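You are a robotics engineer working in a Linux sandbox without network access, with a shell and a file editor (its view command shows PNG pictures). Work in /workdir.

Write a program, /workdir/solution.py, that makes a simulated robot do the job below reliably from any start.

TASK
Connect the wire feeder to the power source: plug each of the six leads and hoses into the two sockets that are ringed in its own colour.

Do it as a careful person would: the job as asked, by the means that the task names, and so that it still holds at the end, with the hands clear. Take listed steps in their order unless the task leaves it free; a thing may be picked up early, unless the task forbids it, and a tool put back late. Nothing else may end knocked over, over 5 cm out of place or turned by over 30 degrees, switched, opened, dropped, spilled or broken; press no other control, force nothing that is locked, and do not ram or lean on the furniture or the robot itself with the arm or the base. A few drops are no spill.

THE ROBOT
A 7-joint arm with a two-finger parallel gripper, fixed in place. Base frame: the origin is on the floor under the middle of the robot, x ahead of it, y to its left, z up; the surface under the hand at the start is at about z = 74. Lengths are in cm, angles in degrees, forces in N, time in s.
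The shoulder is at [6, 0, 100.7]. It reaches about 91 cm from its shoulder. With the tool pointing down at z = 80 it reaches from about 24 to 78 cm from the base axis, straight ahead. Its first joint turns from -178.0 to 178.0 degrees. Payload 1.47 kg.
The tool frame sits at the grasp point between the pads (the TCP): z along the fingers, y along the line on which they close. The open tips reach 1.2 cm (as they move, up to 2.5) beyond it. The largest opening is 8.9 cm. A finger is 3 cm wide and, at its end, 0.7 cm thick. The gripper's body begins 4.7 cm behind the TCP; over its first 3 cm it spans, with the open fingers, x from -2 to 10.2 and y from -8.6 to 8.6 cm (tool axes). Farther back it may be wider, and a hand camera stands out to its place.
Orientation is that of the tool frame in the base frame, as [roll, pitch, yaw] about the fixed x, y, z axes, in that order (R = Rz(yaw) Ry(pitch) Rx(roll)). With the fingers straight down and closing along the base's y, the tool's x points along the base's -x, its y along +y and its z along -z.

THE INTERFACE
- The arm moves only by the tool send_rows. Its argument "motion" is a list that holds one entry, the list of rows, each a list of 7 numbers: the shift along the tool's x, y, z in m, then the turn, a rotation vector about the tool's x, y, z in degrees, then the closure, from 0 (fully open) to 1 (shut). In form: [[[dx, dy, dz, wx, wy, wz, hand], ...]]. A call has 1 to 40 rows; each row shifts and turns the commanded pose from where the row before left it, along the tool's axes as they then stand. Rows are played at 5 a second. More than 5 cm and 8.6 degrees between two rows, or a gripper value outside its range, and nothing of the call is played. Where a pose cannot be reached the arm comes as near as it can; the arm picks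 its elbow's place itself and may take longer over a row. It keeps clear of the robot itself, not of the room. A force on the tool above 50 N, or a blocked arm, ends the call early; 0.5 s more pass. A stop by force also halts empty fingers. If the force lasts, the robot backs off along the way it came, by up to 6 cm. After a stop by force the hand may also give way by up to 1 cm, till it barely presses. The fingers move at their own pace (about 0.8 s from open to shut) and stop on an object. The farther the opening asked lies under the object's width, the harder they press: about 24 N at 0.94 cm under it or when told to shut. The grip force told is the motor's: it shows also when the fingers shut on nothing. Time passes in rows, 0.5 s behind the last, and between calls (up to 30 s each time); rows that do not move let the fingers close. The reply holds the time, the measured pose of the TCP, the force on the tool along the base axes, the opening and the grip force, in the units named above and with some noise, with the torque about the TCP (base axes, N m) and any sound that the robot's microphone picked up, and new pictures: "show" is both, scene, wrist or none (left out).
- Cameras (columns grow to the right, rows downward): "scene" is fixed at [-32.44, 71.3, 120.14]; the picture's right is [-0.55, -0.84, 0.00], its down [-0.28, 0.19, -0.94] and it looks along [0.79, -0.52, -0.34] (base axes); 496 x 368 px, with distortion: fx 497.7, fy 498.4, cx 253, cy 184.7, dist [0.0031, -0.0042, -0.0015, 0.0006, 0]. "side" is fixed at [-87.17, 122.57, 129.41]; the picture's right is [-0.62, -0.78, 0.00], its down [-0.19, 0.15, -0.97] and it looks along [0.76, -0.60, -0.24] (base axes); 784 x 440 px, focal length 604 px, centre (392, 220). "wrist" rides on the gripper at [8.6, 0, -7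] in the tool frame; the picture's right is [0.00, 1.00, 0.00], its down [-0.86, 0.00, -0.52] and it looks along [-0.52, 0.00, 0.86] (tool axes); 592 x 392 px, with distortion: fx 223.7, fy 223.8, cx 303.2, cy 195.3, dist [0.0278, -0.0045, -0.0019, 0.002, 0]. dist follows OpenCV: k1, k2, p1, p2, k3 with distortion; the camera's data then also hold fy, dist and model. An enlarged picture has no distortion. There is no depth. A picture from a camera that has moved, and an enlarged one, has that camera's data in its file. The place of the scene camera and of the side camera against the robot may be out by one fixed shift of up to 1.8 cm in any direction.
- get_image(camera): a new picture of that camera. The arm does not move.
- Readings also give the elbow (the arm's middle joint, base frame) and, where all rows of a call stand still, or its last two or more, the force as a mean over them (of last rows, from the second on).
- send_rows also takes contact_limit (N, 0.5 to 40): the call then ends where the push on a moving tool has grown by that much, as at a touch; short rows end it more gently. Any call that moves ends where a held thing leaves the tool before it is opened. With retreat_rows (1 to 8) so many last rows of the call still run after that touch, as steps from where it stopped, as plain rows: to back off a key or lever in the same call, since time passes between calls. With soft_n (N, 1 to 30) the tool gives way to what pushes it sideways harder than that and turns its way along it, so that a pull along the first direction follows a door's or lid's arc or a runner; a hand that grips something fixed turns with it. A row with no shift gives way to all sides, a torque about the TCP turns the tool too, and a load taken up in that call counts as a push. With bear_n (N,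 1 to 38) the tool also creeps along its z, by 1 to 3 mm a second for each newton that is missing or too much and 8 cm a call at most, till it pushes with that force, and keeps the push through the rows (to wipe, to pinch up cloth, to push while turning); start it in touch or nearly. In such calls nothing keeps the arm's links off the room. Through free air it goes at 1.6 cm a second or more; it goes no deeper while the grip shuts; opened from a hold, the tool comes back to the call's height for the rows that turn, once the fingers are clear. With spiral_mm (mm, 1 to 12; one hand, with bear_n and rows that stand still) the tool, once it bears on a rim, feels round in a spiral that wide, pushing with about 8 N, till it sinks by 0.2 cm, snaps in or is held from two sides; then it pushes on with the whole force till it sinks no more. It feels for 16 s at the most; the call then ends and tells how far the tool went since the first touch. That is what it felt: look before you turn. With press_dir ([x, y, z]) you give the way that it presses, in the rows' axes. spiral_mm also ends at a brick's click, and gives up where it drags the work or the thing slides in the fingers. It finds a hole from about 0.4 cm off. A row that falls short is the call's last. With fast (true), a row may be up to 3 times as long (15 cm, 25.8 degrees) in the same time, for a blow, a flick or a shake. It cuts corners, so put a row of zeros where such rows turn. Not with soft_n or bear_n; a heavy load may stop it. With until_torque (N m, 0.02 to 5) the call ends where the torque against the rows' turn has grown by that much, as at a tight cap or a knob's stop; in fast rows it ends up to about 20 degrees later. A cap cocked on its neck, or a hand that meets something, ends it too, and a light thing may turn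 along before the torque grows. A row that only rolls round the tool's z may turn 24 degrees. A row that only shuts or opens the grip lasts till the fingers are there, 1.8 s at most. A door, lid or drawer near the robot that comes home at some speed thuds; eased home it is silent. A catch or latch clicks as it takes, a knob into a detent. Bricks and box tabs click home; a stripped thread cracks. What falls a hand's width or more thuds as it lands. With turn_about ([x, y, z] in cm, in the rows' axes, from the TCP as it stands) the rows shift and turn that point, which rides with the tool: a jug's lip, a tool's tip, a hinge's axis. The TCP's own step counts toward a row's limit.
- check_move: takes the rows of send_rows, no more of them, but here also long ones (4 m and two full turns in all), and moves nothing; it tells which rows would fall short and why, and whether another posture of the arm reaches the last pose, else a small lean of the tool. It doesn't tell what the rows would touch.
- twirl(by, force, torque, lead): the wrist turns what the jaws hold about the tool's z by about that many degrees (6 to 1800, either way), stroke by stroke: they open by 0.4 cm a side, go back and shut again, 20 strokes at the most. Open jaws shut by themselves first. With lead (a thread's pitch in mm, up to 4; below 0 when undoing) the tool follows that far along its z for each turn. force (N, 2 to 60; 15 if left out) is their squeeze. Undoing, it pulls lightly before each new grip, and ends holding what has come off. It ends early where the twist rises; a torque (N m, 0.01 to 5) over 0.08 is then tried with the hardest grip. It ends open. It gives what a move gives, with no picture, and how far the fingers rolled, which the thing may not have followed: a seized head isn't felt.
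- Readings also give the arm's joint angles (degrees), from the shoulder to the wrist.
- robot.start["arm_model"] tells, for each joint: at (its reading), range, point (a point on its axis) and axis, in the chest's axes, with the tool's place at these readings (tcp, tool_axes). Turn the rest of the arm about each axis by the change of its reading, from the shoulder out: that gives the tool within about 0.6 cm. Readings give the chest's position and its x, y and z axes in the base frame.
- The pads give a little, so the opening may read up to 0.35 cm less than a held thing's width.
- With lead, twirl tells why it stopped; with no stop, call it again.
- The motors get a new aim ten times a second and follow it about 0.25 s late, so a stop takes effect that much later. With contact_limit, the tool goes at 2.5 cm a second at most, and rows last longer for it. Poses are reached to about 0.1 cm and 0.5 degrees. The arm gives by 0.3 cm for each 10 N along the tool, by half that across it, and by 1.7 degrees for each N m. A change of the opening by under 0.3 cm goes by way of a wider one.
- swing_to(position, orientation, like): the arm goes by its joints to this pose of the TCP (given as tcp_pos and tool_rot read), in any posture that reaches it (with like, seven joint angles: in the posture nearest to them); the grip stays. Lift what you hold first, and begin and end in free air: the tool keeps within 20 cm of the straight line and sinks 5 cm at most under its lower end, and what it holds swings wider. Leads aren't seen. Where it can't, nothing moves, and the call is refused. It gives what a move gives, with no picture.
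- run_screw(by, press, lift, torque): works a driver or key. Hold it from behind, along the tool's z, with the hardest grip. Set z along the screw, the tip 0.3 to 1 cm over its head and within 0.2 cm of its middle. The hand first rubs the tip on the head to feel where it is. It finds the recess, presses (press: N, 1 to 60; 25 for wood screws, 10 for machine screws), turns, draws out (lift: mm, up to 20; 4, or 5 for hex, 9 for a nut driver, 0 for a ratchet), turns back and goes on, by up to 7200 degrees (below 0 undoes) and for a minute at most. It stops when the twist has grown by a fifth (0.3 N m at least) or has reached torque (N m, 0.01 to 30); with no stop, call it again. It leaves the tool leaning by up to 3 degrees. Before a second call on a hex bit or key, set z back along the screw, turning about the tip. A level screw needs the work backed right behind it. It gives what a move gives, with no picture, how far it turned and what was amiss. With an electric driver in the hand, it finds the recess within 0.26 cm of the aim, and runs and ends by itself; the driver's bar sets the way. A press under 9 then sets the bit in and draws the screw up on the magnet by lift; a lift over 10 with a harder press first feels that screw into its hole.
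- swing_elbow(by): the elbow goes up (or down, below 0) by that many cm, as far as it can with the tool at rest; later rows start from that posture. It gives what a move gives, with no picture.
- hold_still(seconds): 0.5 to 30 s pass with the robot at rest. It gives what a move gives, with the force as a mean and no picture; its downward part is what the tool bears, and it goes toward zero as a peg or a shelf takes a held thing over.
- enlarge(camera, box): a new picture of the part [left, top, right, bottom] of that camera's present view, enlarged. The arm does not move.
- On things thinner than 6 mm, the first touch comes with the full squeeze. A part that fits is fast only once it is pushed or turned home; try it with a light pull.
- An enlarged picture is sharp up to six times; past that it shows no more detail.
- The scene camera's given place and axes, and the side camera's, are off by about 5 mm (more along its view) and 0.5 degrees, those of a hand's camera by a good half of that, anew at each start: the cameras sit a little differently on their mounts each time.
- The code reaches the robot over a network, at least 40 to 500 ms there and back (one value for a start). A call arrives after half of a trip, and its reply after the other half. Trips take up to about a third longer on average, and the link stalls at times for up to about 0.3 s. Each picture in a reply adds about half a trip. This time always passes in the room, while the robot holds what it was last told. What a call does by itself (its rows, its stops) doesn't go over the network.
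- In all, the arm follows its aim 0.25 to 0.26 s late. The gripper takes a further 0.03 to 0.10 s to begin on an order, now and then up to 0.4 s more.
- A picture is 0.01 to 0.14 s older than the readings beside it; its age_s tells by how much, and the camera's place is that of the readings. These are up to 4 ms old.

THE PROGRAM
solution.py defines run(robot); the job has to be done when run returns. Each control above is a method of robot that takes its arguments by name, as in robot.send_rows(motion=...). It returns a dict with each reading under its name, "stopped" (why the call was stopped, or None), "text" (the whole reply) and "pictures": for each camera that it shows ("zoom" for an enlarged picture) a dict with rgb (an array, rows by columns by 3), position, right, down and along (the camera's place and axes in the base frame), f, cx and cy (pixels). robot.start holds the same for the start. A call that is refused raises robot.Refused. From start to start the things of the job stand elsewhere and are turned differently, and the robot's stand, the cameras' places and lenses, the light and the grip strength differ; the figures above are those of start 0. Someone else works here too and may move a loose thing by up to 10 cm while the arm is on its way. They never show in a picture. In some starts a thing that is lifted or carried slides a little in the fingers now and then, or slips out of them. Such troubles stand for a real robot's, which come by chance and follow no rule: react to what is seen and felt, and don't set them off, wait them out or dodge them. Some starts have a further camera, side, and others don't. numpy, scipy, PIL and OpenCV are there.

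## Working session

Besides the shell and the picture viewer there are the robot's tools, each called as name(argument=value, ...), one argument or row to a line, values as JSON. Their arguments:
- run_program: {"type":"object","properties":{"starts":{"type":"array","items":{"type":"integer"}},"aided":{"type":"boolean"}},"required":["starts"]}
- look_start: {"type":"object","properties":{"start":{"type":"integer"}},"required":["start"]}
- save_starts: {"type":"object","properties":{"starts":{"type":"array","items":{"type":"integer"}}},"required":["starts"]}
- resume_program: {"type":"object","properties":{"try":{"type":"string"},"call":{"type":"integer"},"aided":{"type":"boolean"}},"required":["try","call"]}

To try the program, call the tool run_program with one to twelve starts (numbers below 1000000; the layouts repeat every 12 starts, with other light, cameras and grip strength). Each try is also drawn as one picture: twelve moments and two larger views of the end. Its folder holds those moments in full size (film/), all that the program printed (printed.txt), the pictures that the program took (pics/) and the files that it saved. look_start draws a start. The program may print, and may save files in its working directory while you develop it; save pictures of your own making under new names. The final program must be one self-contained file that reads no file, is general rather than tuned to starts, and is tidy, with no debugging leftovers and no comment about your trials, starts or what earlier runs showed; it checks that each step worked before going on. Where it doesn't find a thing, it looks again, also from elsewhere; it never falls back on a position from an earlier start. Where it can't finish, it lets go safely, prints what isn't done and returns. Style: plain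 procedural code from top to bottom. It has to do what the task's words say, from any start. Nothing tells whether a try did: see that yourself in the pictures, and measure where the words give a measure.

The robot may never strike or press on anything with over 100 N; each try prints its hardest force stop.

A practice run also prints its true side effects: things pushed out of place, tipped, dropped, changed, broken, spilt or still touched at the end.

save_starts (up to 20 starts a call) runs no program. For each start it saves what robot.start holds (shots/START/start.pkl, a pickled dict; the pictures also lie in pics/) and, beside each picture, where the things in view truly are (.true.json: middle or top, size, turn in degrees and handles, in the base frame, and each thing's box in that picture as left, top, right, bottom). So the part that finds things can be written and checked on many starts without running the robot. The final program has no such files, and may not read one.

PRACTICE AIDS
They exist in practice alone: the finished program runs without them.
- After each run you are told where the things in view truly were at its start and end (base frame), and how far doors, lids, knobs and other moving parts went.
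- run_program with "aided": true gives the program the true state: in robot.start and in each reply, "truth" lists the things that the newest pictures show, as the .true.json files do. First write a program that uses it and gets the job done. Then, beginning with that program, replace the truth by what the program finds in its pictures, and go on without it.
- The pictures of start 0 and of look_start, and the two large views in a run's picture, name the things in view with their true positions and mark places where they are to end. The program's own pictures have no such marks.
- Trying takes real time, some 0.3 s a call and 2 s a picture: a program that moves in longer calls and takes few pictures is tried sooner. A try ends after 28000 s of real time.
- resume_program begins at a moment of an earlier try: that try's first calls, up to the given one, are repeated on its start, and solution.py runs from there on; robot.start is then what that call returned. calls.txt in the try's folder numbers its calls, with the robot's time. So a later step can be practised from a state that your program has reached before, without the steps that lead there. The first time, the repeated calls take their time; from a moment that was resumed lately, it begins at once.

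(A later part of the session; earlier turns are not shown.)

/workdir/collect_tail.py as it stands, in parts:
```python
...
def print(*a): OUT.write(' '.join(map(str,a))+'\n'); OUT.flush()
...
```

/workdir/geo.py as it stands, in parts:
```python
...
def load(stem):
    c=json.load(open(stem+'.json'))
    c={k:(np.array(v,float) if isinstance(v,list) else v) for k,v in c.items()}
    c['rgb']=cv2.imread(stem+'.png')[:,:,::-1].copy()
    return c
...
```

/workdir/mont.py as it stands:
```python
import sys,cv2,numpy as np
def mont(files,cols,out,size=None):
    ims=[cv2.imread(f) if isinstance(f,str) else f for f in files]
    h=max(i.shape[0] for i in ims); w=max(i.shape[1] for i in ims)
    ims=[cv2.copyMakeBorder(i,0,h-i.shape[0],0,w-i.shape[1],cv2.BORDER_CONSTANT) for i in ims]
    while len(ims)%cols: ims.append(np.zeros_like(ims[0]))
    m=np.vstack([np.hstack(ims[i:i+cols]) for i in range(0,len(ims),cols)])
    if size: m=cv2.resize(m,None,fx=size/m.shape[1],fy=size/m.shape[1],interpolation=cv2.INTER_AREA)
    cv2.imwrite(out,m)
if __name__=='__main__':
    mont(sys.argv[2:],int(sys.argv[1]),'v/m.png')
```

```bash
cd /workdir && sed -n 145,250p solution.py && sed -n 1025,1462p solution.py
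```

```text
        position, here = goal, angles
    return poses


def play(poses, **options):
    """Send the hand through these poses and keep track of the commanded one; tells whether it got there."""
    for first in range(0, len(poses), 40):
        rows = []
        for position, axes in poses[first:first + 40]:
            turn = Rotation.from_matrix(S.axes.T @ axes).as_rotvec(degrees=True)
            rows.append([*map(float, (position - S.position) @ S.axes / 100.0), *map(float, turn), S.closure])
            S.position, S.axes = position, axes
        try:
            S.reply = S.robot.send_rows(motion=[rows], **options)
        except S.robot.Refused:
            S.position, S.axes = measured_pose()
            return False
        position, axes = measured_pose()
        give = np.linalg.norm(S.reply["wrist_force"]) / STIFFNESS
        lag = Rotation.from_matrix(S.axes.T @ axes).as_rotvec(degrees=True)
        if S.reply["stopped"] or np.linalg.norm(position - S.position) > 0.8 + give or np.linalg.norm(lag) > 4.0 + 5.0 * give:
            S.position, S.axes = position, axes
            return False
        if give < 0.13:     # rows are relative, so in free air the readings keep the reckoning from drifting
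            S.position, S.axes = (S.position + position) / 2.0, S.axes @ Rotation.from_rotvec(lag / 2.0, degrees=True).as_matrix()
    return True


def carry(poses):
    """Like play, but while a lead may hang on the hand, the move ends as soon as that is pulled taut."""
    return play(poses, contact_limit=TUG) if S.wary else play(poses)


def move(*stops, step=4.0, **options):
    return play(poses_through(stops, step), **options)


def shift(offset, step=4.0, **options):
    return move((S.position + offset, hand_angles(S.axes)), step=step, **options)


def stand(rows=1, **options):
    return play([(S.position, S.axes)] * rows, **options)


def closure_for(opening):
    return float(np.clip(1.0 - opening / FULL_OPENING, 0.0, 1.0))


def set_opening(opening):
    S.closure = closure_for(opening)
    stand()


def swing(position, angles):
    """Go by the joints to a pose in free air, with the elbow up."""
    side = azimuth(position)
    like = [side, 0.0, 0.0, 115.0, 0.0, 40.0, float(np.clip(wrap(side - angles[0]), -170.0, 170.0))]
    orientation = Rotation.from_matrix(hand_axes(*angles)).as_euler("xyz", degrees=True)
    try:
        S.reply = S.robot.swing_to(position=list(map(float, position)), orientation=list(map(float, orientation)), like=like)
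    except S.robot.Refused:
        return False
    S.position, S.axes = measured_pose()
    if S.reply["stopped"] or np.linalg.norm(S.position - position) > 0.5:
        return False
    S.position, S.axes = np.array(position, float), hand_axes(*angles)
    return True


# ---------------------------------------------------------------- pictures

def as_view(picture, hand):
    """A wrist picture with its lens, the hand's pose and a map of how well each pixel fits each colour."""
    lens = np.array([[picture["f"], 0.0, picture["cx"]], [0.0, picture.get("fy", picture["f"]), picture["cy"]], [0.0, 0.0, 1.0]])
    view = SimpleNamespace(rgb=np.asarray(picture["rgb"]), lens=lens, dist=np.array(picture.get("dist", [0.0] * 5), float),
                           hand=hand, opening=S.reply["width"], given_place=np.array(picture["position"], float),
                           given_axes=np.array([picture["right"], picture["down"], picture["along"]], float))
    view.maps = colour_maps(view.rgb, picture["f"])
    return remount(view, S.mount)


def remount(view, mount):
    """Correct the camera's given pose by a shift and a turn along its own axes."""
    view.place = view.given_place + mount[:3] @ view.given_axes
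    view.axes = Rotation.from_rotvec(mount[3:], degrees=True).as_matrix() @ view.given_axes
    return view


def look(at=None):
    """A picture from the wrist; with points to look at, an enlarged one that holds them."""
    if at is None:
        stand(show="wrist")
        S.wrist = as_view(S.reply["pictures"]["wrist"], measured_pose())
        return S.wrist
    height, width = S.wrist.rgb.shape[:2]
    position, axes = measured_pose()
    pixels = project(S.wrist, (at - position) @ axes @ S.wrist.hand[1].T + S.wrist.hand[0])
    low, high = pixels.min(axis=0), pixels.max(axis=0)
    size = np.array([width, height]) * np.clip(np.max((high - low) / [width, height]), 1.0 / 6.0, 1.0)
    corner = np.clip((low + high - size) / 2.0, 0.0, np.array([width, height]) - size)
    reply = S.robot.enlarge(camera="wrist", box=[int(v) for v in (*corner, *(corner + size))])
    return as_view(reply["pictures"]["zoom"], (position, axes))


def balanced(rgb):
    return None


def take_hold(grip, widths):
    """Go down, shut the fingers and check that they hold a thing of the right width; if not, let go again."""
    S.closure = closure_for(grip.opening)
    if not travel(grip.position + 3.0 * grip.lift, grip.angles):
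        return False
    S.wary = True
    move((grip.position, grip.angles), step=0.4, contact_limit=6.0)
    if grip.depth - (measured_pose()[0] - grip.position) @ grip.lift > -0.15:
        set_opening(0.0)
        if widths[0] < S.reply["width"] < widths[1]:
            return True
    let_go(grip.lift, grip.opening + 0.3)
    return False


def rise(way):
    """Go up to the carrying height, setting out along this way."""
    angles, first = hand_angles(S.axes), S.position + 2.5 * way
    second = first + max(0.0, S.table + CARRY_HEIGHT + 2.0 - first[2]) * UP
    return carry(poses_through([(first, angles), (cleared(second, angles), angles)], step=1.8))


def let_go(way=UP, opening=2.9):
    set_opening(opening)
    rise(way)


def holding(least=1.4):
    return S.reply["width"] > least


def free_spot(view, colour, near, heading, toward=None):
    """The nearest place to a point, if asked toward another, where a plug would lie on bare bench with room for the hand."""
    scale = 2
    points, maps = plan_of(view, near, 20.0, 0.4, scale)
    x, y = np.meshgrid(*[np.arange(-5 * scale, 5 * scale + 1) / scale] * 2)
    along, across = np.abs(x * level(heading)[0] + y * level(heading)[1]), np.abs(y * level(heading)[0] - x * level(heading)[1])
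    zone = (along <= 3.5) * ((across <= 2.5) + 1.5 * (across <= 1.0))
    free = cv2.filter2D(np.minimum(maps["wood"] + maps[colour], 1.0), -1, zone / zone.sum(), borderType=cv2.BORDER_CONSTANT)
    radius = np.linalg.norm((points - SHOULDER)[..., :2], axis=-1)
    cost = (100.0 * (1.0 - free) + np.linalg.norm((points - near)[..., :2], axis=-1) + 30.0 * (points[..., 2] > S.table + 1.0)
            + 10.0 * np.maximum(0.0, 8.5 - room_from_units(points, seated_plugs=True)) + 4.0 * np.maximum(0.0, np.abs(radius - 48.0) - 21.0))
    cost += 3.0 * np.maximum(0.0, -19.0 - in_unit(S.bench, points)[0])
    if toward is not None:
        cost += 3.0 * np.maximum(0.0, 4.0 - (points - near) @ level(heading_of(toward - near)))
    for place in (place for name, place, _ in S.setbacks if name == colour):
        cost += 2.0 * np.maximum(0.0, 5.0 - np.linalg.norm(points - place, axis=-1))
    for other in S.plugs:
        if other.colour != colour:
            cost += 3.0 * np.maximum(0.0, 6.0 - np.linalg.norm(points - other.middle, axis=-1))
            if np.linalg.norm(other.middle - near) < 4.0:
                cost += 20.0 * ((points - near) @ (other.middle - near) > 0.0)
    for unit in S.units:
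        if colour in unit.filled:
            cost += 5.0 * np.maximum(0.0, np.linalg.norm(points - socket_of(unit, colour), axis=-1) - SLACK_SPAN)
    return points[np.unravel_index(np.argmin(cost), cost.shape)] * [1.0, 1.0, 0.0] + S.table * UP


def put_down(spot, heading, tilt):
    """Lay what the fingers hold on the bench at a spot, and let go."""
    angles = (heading, tilt, 0.0)
    if travel(cleared(spot + max(7.0, S.position[2] - spot[2]) * UP, angles), angles, step=2.5):
        travel(cleared(spot + (tips_below(tilt) + 2.5) * UP, angles), angles, step=2.0)
    if holding(0.15):
        shift((floor_under(S.position[None])[0] + tips_below(tilt) + 0.1 - S.position[2]) * UP, step=0.4, contact_limit=4.0)
    let_go()


def fetch(grip, widths, spot, heading):
    """Move a plug or its lead to a better place; tells whether the fingers got hold of it."""
    if not take_hold(grip, widths):
        S.misses.append(grip.position)
        return False
    carry(poses_through([(S.position + 4.0 * grip.lift, grip.angles)], step=1.0))
    if not holding(0.15):
        let_go()
        return False
    put_down(spot, heading, min(grip.angles[1], 30.0))
    return True


# ---------------------------------------------------------------- plugging in

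def along_plug(lean):
    """The way that a held plug points, in the tool frame."""
    return np.array([np.cos(np.radians(lean)), 0.0, np.sin(np.radians(lean))])


def measure_hold(hold):
    """Look at how the plug sits between the fingers; tells whether it can go into a socket like that."""
    position, axes = measured_pose()
    view = look(at=position + (hold.middle + np.array([[-3.0], [4.9]]) * along_plug(hold.lean)) @ axes.T)
    fits = [fit_held_plug(view, hold.colour, hold.middle, hold.lean + change, spin)
            for change, spin in itertools.product((-12.0, -6.0, 0.0, 6.0, 12.0, 20.0, 28.0, 36.0), (0.0, np.pi / 8.0))]
    doubt = (-12.0, 0.0, 4.5, 36.0), (0.07, 0.0, 0.11, 0.13)     # how much better a fit must be for each change of the lean
    hold.middle, hold.lean, share = max(fits, key=lambda fit: fit[2] - np.interp(fit[1] - hold.lean, *doubt))
    ahead_of_fingers = (hold.middle - [FINGER_HALF_WIDTH, 0.0, TIP_REACH]) @ along_plug(hold.lean) + BODY_HALF_LENGTH
    return share > 0.22 and LEAST_TILT - 3.0 < hold.lean < 42.0 and ahead_of_fingers > -0.4 and hold.middle[2] < TIP_REACH + 0.75


def pose_at_socket(unit, hold, gap):
    """The hand's pose that puts the held plug in line with its socket, its body this far off the panel."""
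    angles = (unit.heading, max(hold.lean, LEAST_TILT), 0.0)
    front = hold.middle + BODY_HALF_LENGTH * along_plug(hold.lean)
    return socket_of(unit, hold.colour) - PIN_PLAY * UP - gap * level(unit.heading) - hand_axes(*angles) @ front, angles


def gap_left(unit, hold):
    return float((pose_at_socket(unit, hold, 0.0)[0] - measured_pose()[0]) @ level(unit.heading))


def line_up(unit, hold):
    """Bring the pin just in front of its socket, making up for how far the pull of the lead bends the arm."""
    position, angles = pose_at_socket(unit, hold, PIN_LENGTH[hold.colour] + 0.6)
    for _ in range(3):
        poses = poses_through([(position, angles)], step=1.0)
        play(poses + poses[-1:])
        if np.linalg.norm(measured_pose()[0] - position) < 0.22:
            break
        S.position = measured_pose()[0]


def push_home(unit, hold):
    """Push the held plug into its socket; tells whether it snapped in."""
    move(pose_at_socket(unit, hold, -0.3 - PUSH / STIFFNESS), step=0.25, contact_limit=PUSH)
    return "snap" in S.reply["text"]


def feel_home(unit, hold):
    """Touch the socket's rim, feel round for the hole and push; tells whether the plug snapped in."""
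    move(pose_at_socket(unit, hold, PIN_LENGTH[hold.colour] - 0.6), step=0.2, contact_limit=3.0)
    stand(5, bear_n=13.0, spiral_mm=6.0, press_dir=[float(part) for part in level(unit.heading) @ S.axes])
    S.position, S.axes = measured_pose()
    snapped = "snap" in S.reply["text"]
    if snapped or gap_left(unit, hold) < PIN_LENGTH[hold.colour] - 0.3:
        shift(2.6 * level(unit.heading), step=0.25, contact_limit=PUSH - 13.0 if snapped else PUSH)
    return snapped or "snap" in S.reply["text"]


def grip_at_socket(unit, colour, gap):
    """The full grip on a plug that stands this far out of its socket."""
    plug = seated_plug(unit, colour, gap)
    return plug, plan_grip(plug, GRIP_TILT, 0.0, 3.0)


def regrip(unit, hold):
    """Take a fresh, full grip on a plug that has entered but sticks."""
    plug, grip = grip_at_socket(unit, hold.colour, max(gap_left(unit, hold), 0.0) + 0.3)
    set_opening(grip.opening)
    play(poses_through([(grip.position, grip.angles)] * 2, step=0.5))
    set_opening(0.0)
    return hold_on(plug)


def holds_fast(unit):
    """Pull lightly on the plug, in small steps; tells whether it stayed in."""
    inward = level(unit.heading)
    for _ in range(6):
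        pull = float(np.array(S.reply["wrist_force"]) @ inward)
        if pull > 4.5:
            shift(pull / STIFFNESS * inward)
            return True
        play([(S.position - (min(7.0 - pull, 25.0) / STIFFNESS - 0.05) * inward, S.axes)] * 3)
    return False


def release(unit):
    let_go(unit_vector(UP - 0.45 * level(unit.heading)))
    S.wary = bool(S.reply["stopped"]) or np.linalg.norm(S.reply["wrist_force"]) > 2.5


def insert(unit, hold):
    """Bring the held plug to its socket, push it home, try it and let go; tells whether it sits."""
    pin = PIN_LENGTH[hold.colour]
    position, angles = pose_at_socket(unit, hold, pin + 2.5)
    travel(position + (CARRY_HEIGHT - SOCKET_HEIGHT) * UP, angles, step=2.5)
    if not (holding() and travel(position, angles, step=1.3)):
        return False
    for seat, last in ((push_home, False), (feel_home, False), (feel_home, True)):
        if not (holding() and measure_hold(hold)):
            return False
        line_up(unit, hold)
        snapped = seat(unit, hold)
        entered = snapped or gap_left(unit, hold) < pin - 0.6
        if entered and not snapped and holding():
            hold = regrip(unit, hold)
            snapped = holding() and push_home(unit, hold)
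        if (snapped or entered and last) and holding() and holds_fast(unit):
            release(unit)
            return True
        move(pose_at_socket(unit, hold, pin + 2.5), step=0.5)
    return False


def hold_on(plug):
    """How a plug that has just been gripped sits in the hand."""
    position, axes = measured_pose()
    along = plug.axis @ axes
    return SimpleNamespace(colour=plug.colour, middle=(plug.middle - position) @ axes * [1.0, 0.0, 1.0],
                           lean=float(np.degrees(np.arctan2(along[2], along[0]))))


def reseat(unit, colour, gap):
    """Grip a plug in its socket and push it home, easing it back once if it sticks; tells whether a plug was there."""
    plug, grip = grip_at_socket(unit, colour, gap)
    if not take_hold(grip, (1.5, 2.2)):
        return False
    hold = hold_on(plug)
    if not push_home(unit, hold) and holding():
        move(pose_at_socket(unit, hold, PIN_LENGTH[colour] - 0.4), step=0.3)
        push_home(unit, hold)
    there = holding()
    release(unit)
    return there


# ---------------------------------------------------------------- the job

def other_end(plug):
    return next((other for other in S.plugs if other.colour == plug.colour and other is not plug), None)


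def unit_for(plug):
    """The unit that this end of a lead goes to, chosen so that the lead gets no curl."""
    units, other = open_sockets(plug.colour), other_end(plug)
    if len(units) == 1 or other is None:
        return min(units, key=lambda unit: np.linalg.norm(socket_of(unit, plug.colour) - plug.middle))
    this, that, chord = (wrap(heading_of(way) - S.bench.heading) for way in (plug.axis, other.axis, other.middle - plug.middle))
    bend = wrap(chord - this - 180.0) + wrap(that - chord) - that + this
    return units[0] if bend > 0.0 else units[1]


def nearer_the_edge(plug, other):
    """Whether this end of a lead lies well out toward the bench's edge, where a move of the other end could push it over."""
    return in_unit(S.bench, plug.middle)[0] < min(-23.0, in_unit(S.bench, other.middle)[0] - 7.0)


def cost_of(plug, cramped):
    """The lowest goes first: cramped plugs, those that seated leads would cover, and those whose lead covers or drags no other."""
    unit, partner = unit_for(plug), other_end(plug)
    cost = 0.03 * np.linalg.norm(plug.middle - S.position) + 12.0 * setbacks_of(plug) ** 2 + 20.0 * (plug.score < 0.55)
    if any(other is plug for other in cramped) and grip_to_insert(plug, NARROW_GRIP) is None:
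        return cost + room_from_units(plug.middle[None])[0] - 20.0
    leading = partner if partner is not None and nearer_the_edge(plug, partner) else plug
    cost += room_from_units(leading.middle[None])[0] + 12.0 * ramp(abs(in_unit(S.bench, plug.middle)[1]), 30.0, 38.0)
    for other in S.plugs:
        if other is not plug:
            depth, left, _ = in_unit(unit, other.middle)
            toward_middle = (left - socket_left(unit, plug.colour)) * (-1.0 if unit is S.units[0] else 1.0)
            cost += 14.0 * (depth > -17.0 and -5.0 < toward_middle < 13.0) + 60.0 * (depth > -13.0 and -4.5 < toward_middle < 8.0)
            cost += 150.0 * (depth > -9.0 and abs(toward_middle) < 9.0 and any(other is stuck for stuck in cramped))
    if partner is not None:
        cost += 0.5 * max(0.0, np.linalg.norm(socket_of(unit, plug.colour) - partner.middle) - SLACK_SPAN) + 40.0 * nearer_the_edge(partner, plug)
    elif len(open_sockets(plug.colour)) == 2:       # its other end may be hanging off the bench
        cost -= 100.0
    return cost


def connect(plug, wide):
    """Take a plug to its socket; if it won't go in, lay it down again."""
    grip, unit = None if hemmed_in(plug) else grip_to_insert(plug, WIDE_GRIP if plug.lies_free else NARROW_GRIP), unit_for(plug)
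    if grip is None:
        return "no room"
    if not take_hold(grip, (1.6, 2.05)):
        return "missed"
    hold, heading = hold_on(plug), heading_of(plug.axis)
    rise(grip.lift)
    if holding() and insert(unit, hold):
        unit.filled.add(plug.colour)
        forget(plug)
        return "plugged in"
    if holding(0.15):
        rise(UP)
        spot = free_spot(wide, plug.colour, plug.middle, heading)
        put_down(spot, heading, float(np.clip(hold.lean, 10.0, 30.0)))
    else:
        spot = S.position * [1.0, 1.0, 0.0] + S.table * UP
        let_go()
    plug.middle = spot + BODY_RADIUS * UP
    return "put back"


def fetch_by_body(plug, wide):
    """Lay a plug down where it has room, pointing a way that the hand can take it from."""
    grip = None if hemmed_in(plug) and not setbacks_of(plug) else upright_grip(plug, NARROW_GRIP, 32.0)
    if grip is None:
        return "no room"
    turn = wrap(heading_of(plug.axis) - azimuth(plug.middle))
    change = np.clip(turn, -115.0, 115.0) - turn
    spot = free_spot(wide, plug.colour, plug.middle, heading_of(plug.axis) + change)
    if not fetch(grip, (1.4, 2.9), spot, grip.angles[0] + change):
        return "missed"
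    plug.middle, plug.axis = spot + BODY_RADIUS * UP, level(heading_of(plug.axis) + change)
    return "moved"


def fetch_by_lead(plug, wide):
    """Draw a plug that cannot be gripped into the open by its lead."""
    behind = plug.middle - 4.6 * plug.axis
    go_above(behind - 3.0 * plug.axis, heading_of(plug.axis), 21.0, tilt=GRIP_TILT)
    grip = grip_on_lead(loose_things(look()), plug.colour, behind, 14.0 + 5.0 * max(0, setbacks_of(plug) - 1))
    if grip is None:
        return "no room"
    spot = free_spot(wide, plug.colour, plug.middle, heading_of(plug.axis), toward=grip.position)
    if not fetch(grip, (0.15, 1.3), spot + (grip.position - plug.middle) * [1.0, 1.0, 0.0], grip.angles[0]):
        return "missed"
    plug.middle = spot + BODY_RADIUS * UP
    return "moved"


def work_on(noted):
    """One go at a plug: plug it in, or else move it to a better place; the way least tried here comes first."""
    found = inspect(noted)
    if found is None:
        S.setbacks.append((noted.colour, noted.middle, inspect))
        return
    plug, wide = found
    place = plug.middle
    for way in sorted((connect, fetch_by_body, fetch_by_lead), key=lambda way: setbacks_of(plug, way)):
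        outcome = way(plug, wide)
        if outcome != "no room":
            break
    if outcome == "plugged in":
        S.searches[plug.colour] = 0
    else:
        S.setbacks.append((plug.colour, place, insert if outcome == "put back" else way))


def workable_plugs():
    """The loose plugs, but for those that have defied every way of gripping them where they lie."""
    return [plug for plug in S.plugs if open_sockets(plug.colour) and setbacks_of(plug) < 6]


def missing_colours():
    """The colours with more empty sockets than workable plugs."""
    return {colour for colour in COLOURS if len(open_sockets(colour)) > sum(plug.colour == colour for plug in workable_plugs())}


def draw_in(colour, views):
    """Draw the far part of a lead toward its other end, for a plug that hangs over the bench's edge or lies hidden."""
    ends = ([on_unit(unit, -11.0, socket_left(unit, colour), -SOCKET_HEIGHT) for unit in S.units if colour in unit.filled]
            + [plug.middle for plug in workable_plugs() if plug.colour == colour] + [S.bench.middle])
    end = on_unit(S.bench, -11.0, in_unit(S.bench, ends[0])[1], -SOCKET_HEIGHT)
    stretches = sorted((stretch for view in views for stretch in find_lead(view, colour) if np.linalg.norm(stretch.middle - end) > 6.0),
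                       key=lambda stretch: 8.0 * misses_near(stretch) - np.linalg.norm(stretch.middle - end))
    far = next((stretch for stretch in stretches if upright_grip(stretch, LEAD_GRIP, 15.0) is not None), None)
    if far is None:
        return
    heading = min(heading_of(far.axis), heading_of(-far.axis), key=lambda way: abs(wrap(way - azimuth(far.middle))))
    go_above(far.middle, heading, 21.0, tilt=GRIP_TILT)
    grip = grip_on_lead(loose_things(look()), colour, far.middle, 14.0)
    left = in_unit(S.bench, far.middle)[1]
    spot = on_unit(S.bench, -11.0, left + np.clip(in_unit(S.bench, end)[1] - left, -13.0, 13.0), -SOCKET_HEIGHT)
    if grip is None or not fetch(grip, (0.15, 1.3), spot, grip.angles[0]):
        S.misses.append(far.middle)


def socket_gaps(unit):
    """For each colour, how far the plug in this unit's socket stands off the panel; None for an empty socket."""
    gaps = {}
    for colours in (unit.colours[3:], unit.colours[:3]):
        middle = np.mean([seated_plug(unit, colour, 1.0).middle for colour in colours], axis=0)
        go_above(middle, unit.heading, 19.0, tilt=GRIP_TILT)
        view = look(at=middle + 8.0 * np.array([level(unit.heading + 90.0), level(unit.heading - 90.0)]))
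        gaps.update({colour: seat_gap(view, unit, colour) for colour in colours})
    return gaps


def check_sockets():
    """Look at every socket, feel for the plug where the picture is not as expected, and push home those that stand proud."""
    for unit in S.units:
        felt = set()
        for last in (False, False, True):
            gaps = socket_gaps(unit)
            unit.proud = {colour for colour in unit.filled if (gaps[colour] or 0.0) > SEATED_GAP}
            unexpected = {colour for colour in COLOURS if (gaps[colour] is None) == (colour in unit.filled)} - felt
            if last or not unexpected | unit.proud:
                break
            for colour in sorted(unexpected | unit.proud):
                if reseat(unit, colour, gaps[colour] or 0.0):
                    unit.filled.add(colour)
                elif colour in unexpected:
                    unit.filled.discard(colour)
            felt |= unexpected


def look_for_missing(colours, depth):
    """Look round for the missing plugs; failing that in the sockets, and then along their leads."""
    views = survey(depth)
    for colour in colours & missing_colours():
        S.searches[colour] += 1
        if S.searches[colour] == 2 and any(name == colour and way is insert for name, _, way in S.setbacks):
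            check_sockets()
        elif S.searches[colour] >= 3:
            draw_in(colour, views)


def connect_all():
    """Work on the loose plugs one by one; look round when one is missing, and for longer once nothing else is left to do."""
    S.searches = dict.fromkeys(COLOURS, 0)
    depths = itertools.cycle((-20.0, -12.0, -16.0))
    while len(S.setbacks) < MOST_SETBACKS:
        plugs = workable_plugs()
        missing = {colour for colour in missing_colours()
                   if S.searches[colour] < (MOST_SEARCHES if not plugs else 2 if len(open_sockets(colour)) == 2 else MOST_SEARCHES - 2)}
        if missing:
            look_for_missing(missing, next(depths))
        elif plugs:
            cramped = [plug for plug in plugs if room_from_units(plug.middle[None])[0] < 9.0 and grip_to_insert(plug, WIDE_GRIP) is None]
            work_on(min(plugs, key=lambda plug: cost_of(plug, cramped)))
        else:
            break


def run(robot):
    S.robot, S.reply, S.closure, S.wary = robot, robot.start, closure_for(1.0), False
    S.position, S.axes = measured_pose()
    S.mount, S.gains, S.table = np.zeros(6), np.ones(3, np.float32), 74.0
    S.units, S.plugs, S.setbacks, S.misses = [], [], [], []
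    S.bench = SimpleNamespace(heading=azimuth(S.position))
    if not find_units(best_rows(rough_rows())):
        print("Not done: the two rows of sockets were not found, so no lead is plugged in.")
        return

    for _ in range(3):
        connect_all()
        check_sockets()
        if all(len(unit.filled - unit.proud) == len(COLOURS) for unit in S.units):
            break

    go_above(on_unit(S.bench, -14.0, 0.0, 0.0), S.bench.heading, 28.0, tilt=5.0)
    for unit, name in zip(S.units, ("left", "right")):
        for colour in COLOURS:
            if colour not in unit.filled - unit.proud:
                print(f"Not done: the {colour} lead is not fully plugged into the {name} unit.")
```

```bash
cd /workdir && cat runs/030_start300/pics/332_zoom.json; echo; for s in $(seq 300 311); do echo $s zoom $(ls runs/030_start$s/pics/*_zoom.png | wc -l) wrist $(ls runs/030_start$s/pics/*_wrist.png | wc -l) enl $(grep -c enlarge runs/030_start$s/calls.txt); done
```

```text
{"position": [53.35, -17.06, 97.67], "right": [0.0539, -0.9985, -0.0045], "down": [-0.9797, -0.0538, 0.1932], "along": [-0.1932, -0.0059, -0.9811], "f": 679.0, "cx": 291.4, "cy": 332.0, "age_s": 0.045}
300 zoom 30 wrist 36 enl 30
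301 zoom 31 wrist 25 enl 31
302 zoom 30 wrist 23 enl 30
303 zoom 33 wrist 24 enl 33
304 zoom 35 wrist 31 enl 35
305 zoom 33 wrist 27 enl 33
306 zoom 31 wrist 25 enl 31
307 zoom 29 wrist 22 enl 29
308 zoom 29 wrist 22 enl 29
309 zoom 29 wrist 22 enl 29
310 zoom 32 wrist 28 enl 32
311 zoom 31 wrist 26 enl 31
```

```bash
cd /workdir && python3 -c "
import glob,json,numpy as np
for s in range(300,312):
    out=[]
    prev=None
    for f in sorted(glob.glob(f'runs/030_start{s}/pics/*_zoom.json'))[:-4]:
        j=json.load(open(f)); p=np.array(j['position'])
        out.append((f.split('/')[-1][:3],round(p[2],1),round(j['f'])))
    seq=''.join('H' if z<88 else 'i' for _,z,_ in out)
    print(s,seq,seq.count('H'), sorted({z for _,z,_ in out})[:1], sorted({z for _,z,_ in out})[-1:])
"
```

```text
300 iiiiiiiiiiiiiiiiiiiiiiiiii 0 [np.float64(90.2)] [np.float64(95.1)]
301 iiiiiiiiiiiiiiiiiiiiiiiiiii 0 [np.float64(90.1)] [np.float64(103.6)]
302 iiiiiiiiiiiiiiiiiiiiiiiiii 0 [np.float64(90.2)] [np.float64(95.3)]
303 iiiiiiiiiiiiiiiiiiiiiiiiiiiii 0 [np.float64(90.2)] [np.float64(95.1)]
304 iiiiiiiiiiiiiiiiiiiiiiiiiiiiiii 0 [np.float64(90.2)] [np.float64(95.2)]
305 iiiiiiiiiiiiiiiiiiiiiiiiiiiii 0 [np.float64(90.2)] [np.float64(95.2)]
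306 iiiiiiiiiiiiiiiiiiiiiiiiiii 0 [np.float64(90.2)] [np.float64(95.2)]
307 iiiiiiiiiiiiiiiiiiiiiiiii 0 [np.float64(90.2)] [np.float64(95.0)]
308 iiiiiiiiiiiiiiiiiiiiiiiii 0 [np.float64(90.2)] [np.float64(95.1)]
309 iiiiiiiiiiiiiiiiiiiiiiiii 0 [np.float64(90.1)] [np.float64(95.0)]
310 iiiiiiiiiiiiiiiiiiiiiiiiiiii 0 [np.float64(90.0)] [np.float64(95.2)]
311 iiiiiiiiiiiiiiiiiiiiiiiiiii 0 [np.float64(90.2)] [np.float64(95.1)]
```

```bash
cd /workdir && python3 -c "
import glob,json,numpy as np,cv2
from mont import mont
extra=[]
for s in range(300,312):
    fs=sorted(glob.glob(f'runs/030_start{s}/pics/*_zoom.json'))[:-4]
    P=[np.array(json.load(open(f))['position']) for f in fs]
    seq=''.join('H' if p[2]<92.3 else 'i' for p in P)
    print(s,seq,seq.count('H'), [round(float(p[2]),1) for p in P if 91.3<p[2]<93.5])
    for k in range(len(seq)-1):
        if seq[k:k+2]=='HH' or seq[k:k+2]=='ii':
            for f in fs[k:k+2]:
                im=cv2.imread(f.replace('.json','.png')); im=cv2.resize(im,(296,196))
                cv2.putText(im,f'{s} '+f.split('/')[-1][:3]+seq[k],(4,18),0,0.6,(255,255,255),2); extra.append(im)
print(len(extra)); mont(extra,8,'v/m.png',2000)
"
```

```text
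300 iiHiHiHiHiHiHiHiHiHiHiHiiH 12 []
301 iiiHiHiHiiHiHiHiHiHiHiHiHiH 12 []
302 iiiHiHiHiHiHiHiHiHiHiHiHiH 12 []
303 iiiHiHHiHiiHHiHiHiHiHiHiHiHiH 14 []
304 iiiiHiiiHHiHiHiHiHiHiHiHiHiHiiH 13 []
305 iiiHiiHiHiHiHiiHiHiHiHiHiHiiH 12 []
306 iiiHiHiHiiHiHiHiHiHiHiHiHiH 12 []
307 iiHiHiHiHiHiHiHiHiHiHiHiH 12 []
308 iiHiHiHiHiHiHiHiHiHiHiHiH 12 []
309 iiHiHiHiHiHiHiHiHiHiHiHiH 12 []
310 iiiHiHiHHiHiHiHiHiHiHiiHiHiH 13 []
311 iHiHiHiHiiHiHiHiiiHiHiHiHiH 12 []
74
```

View /workdir/v/m.png

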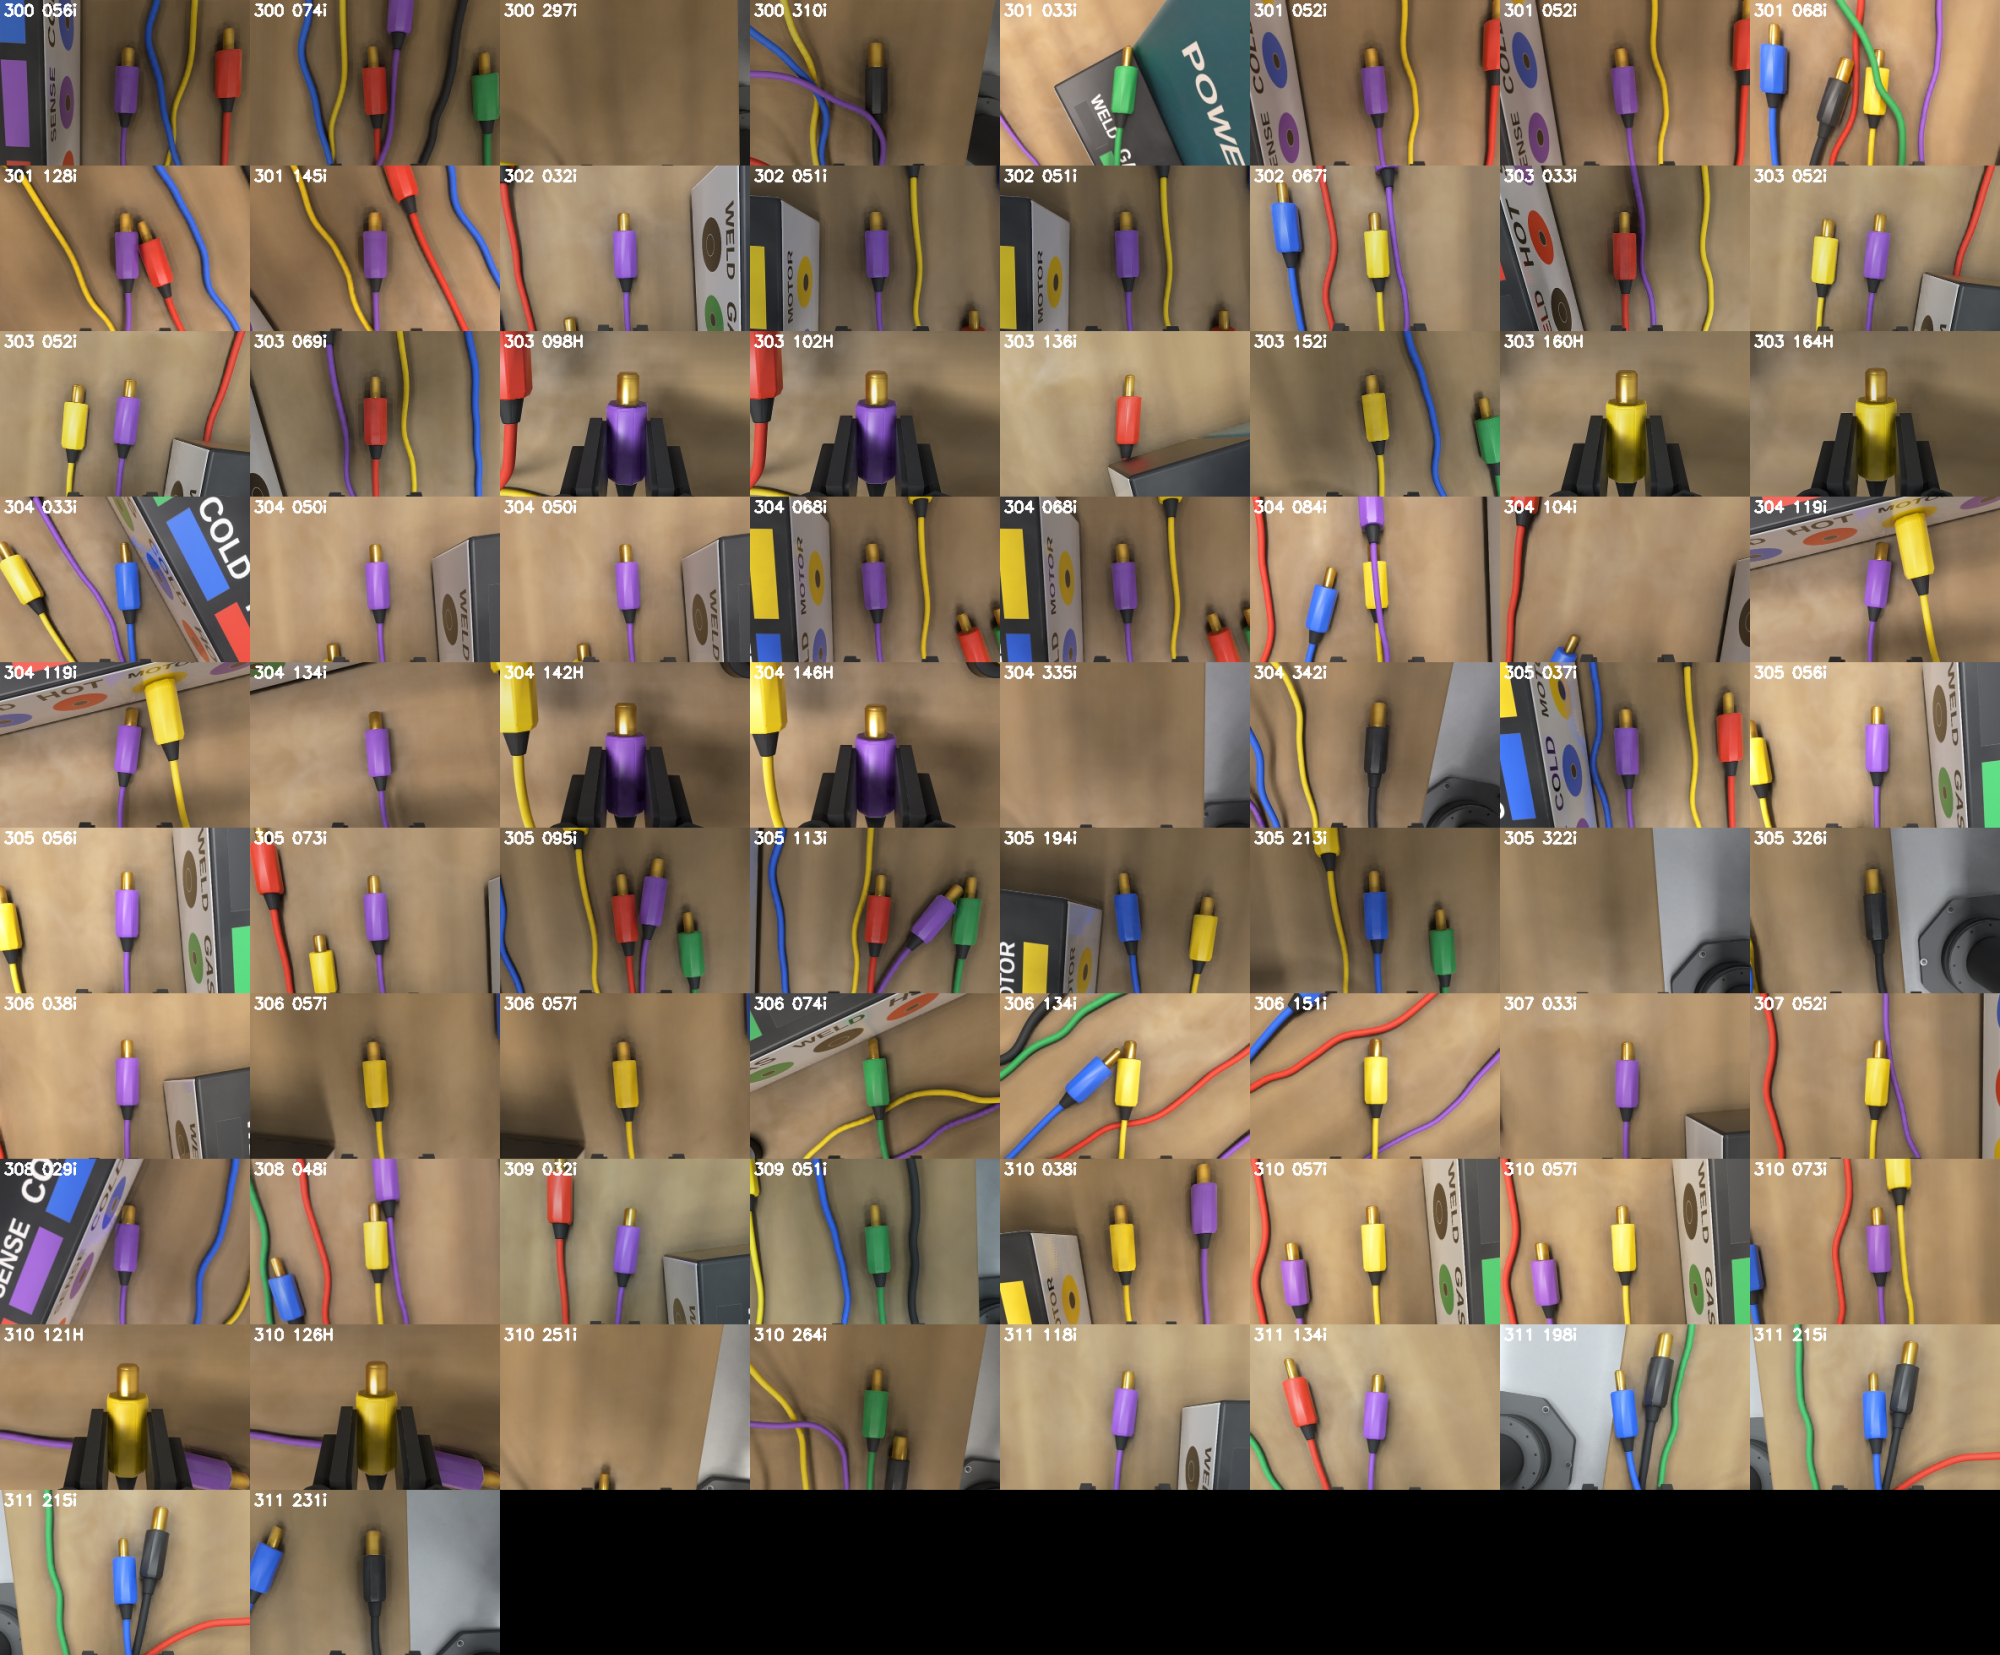

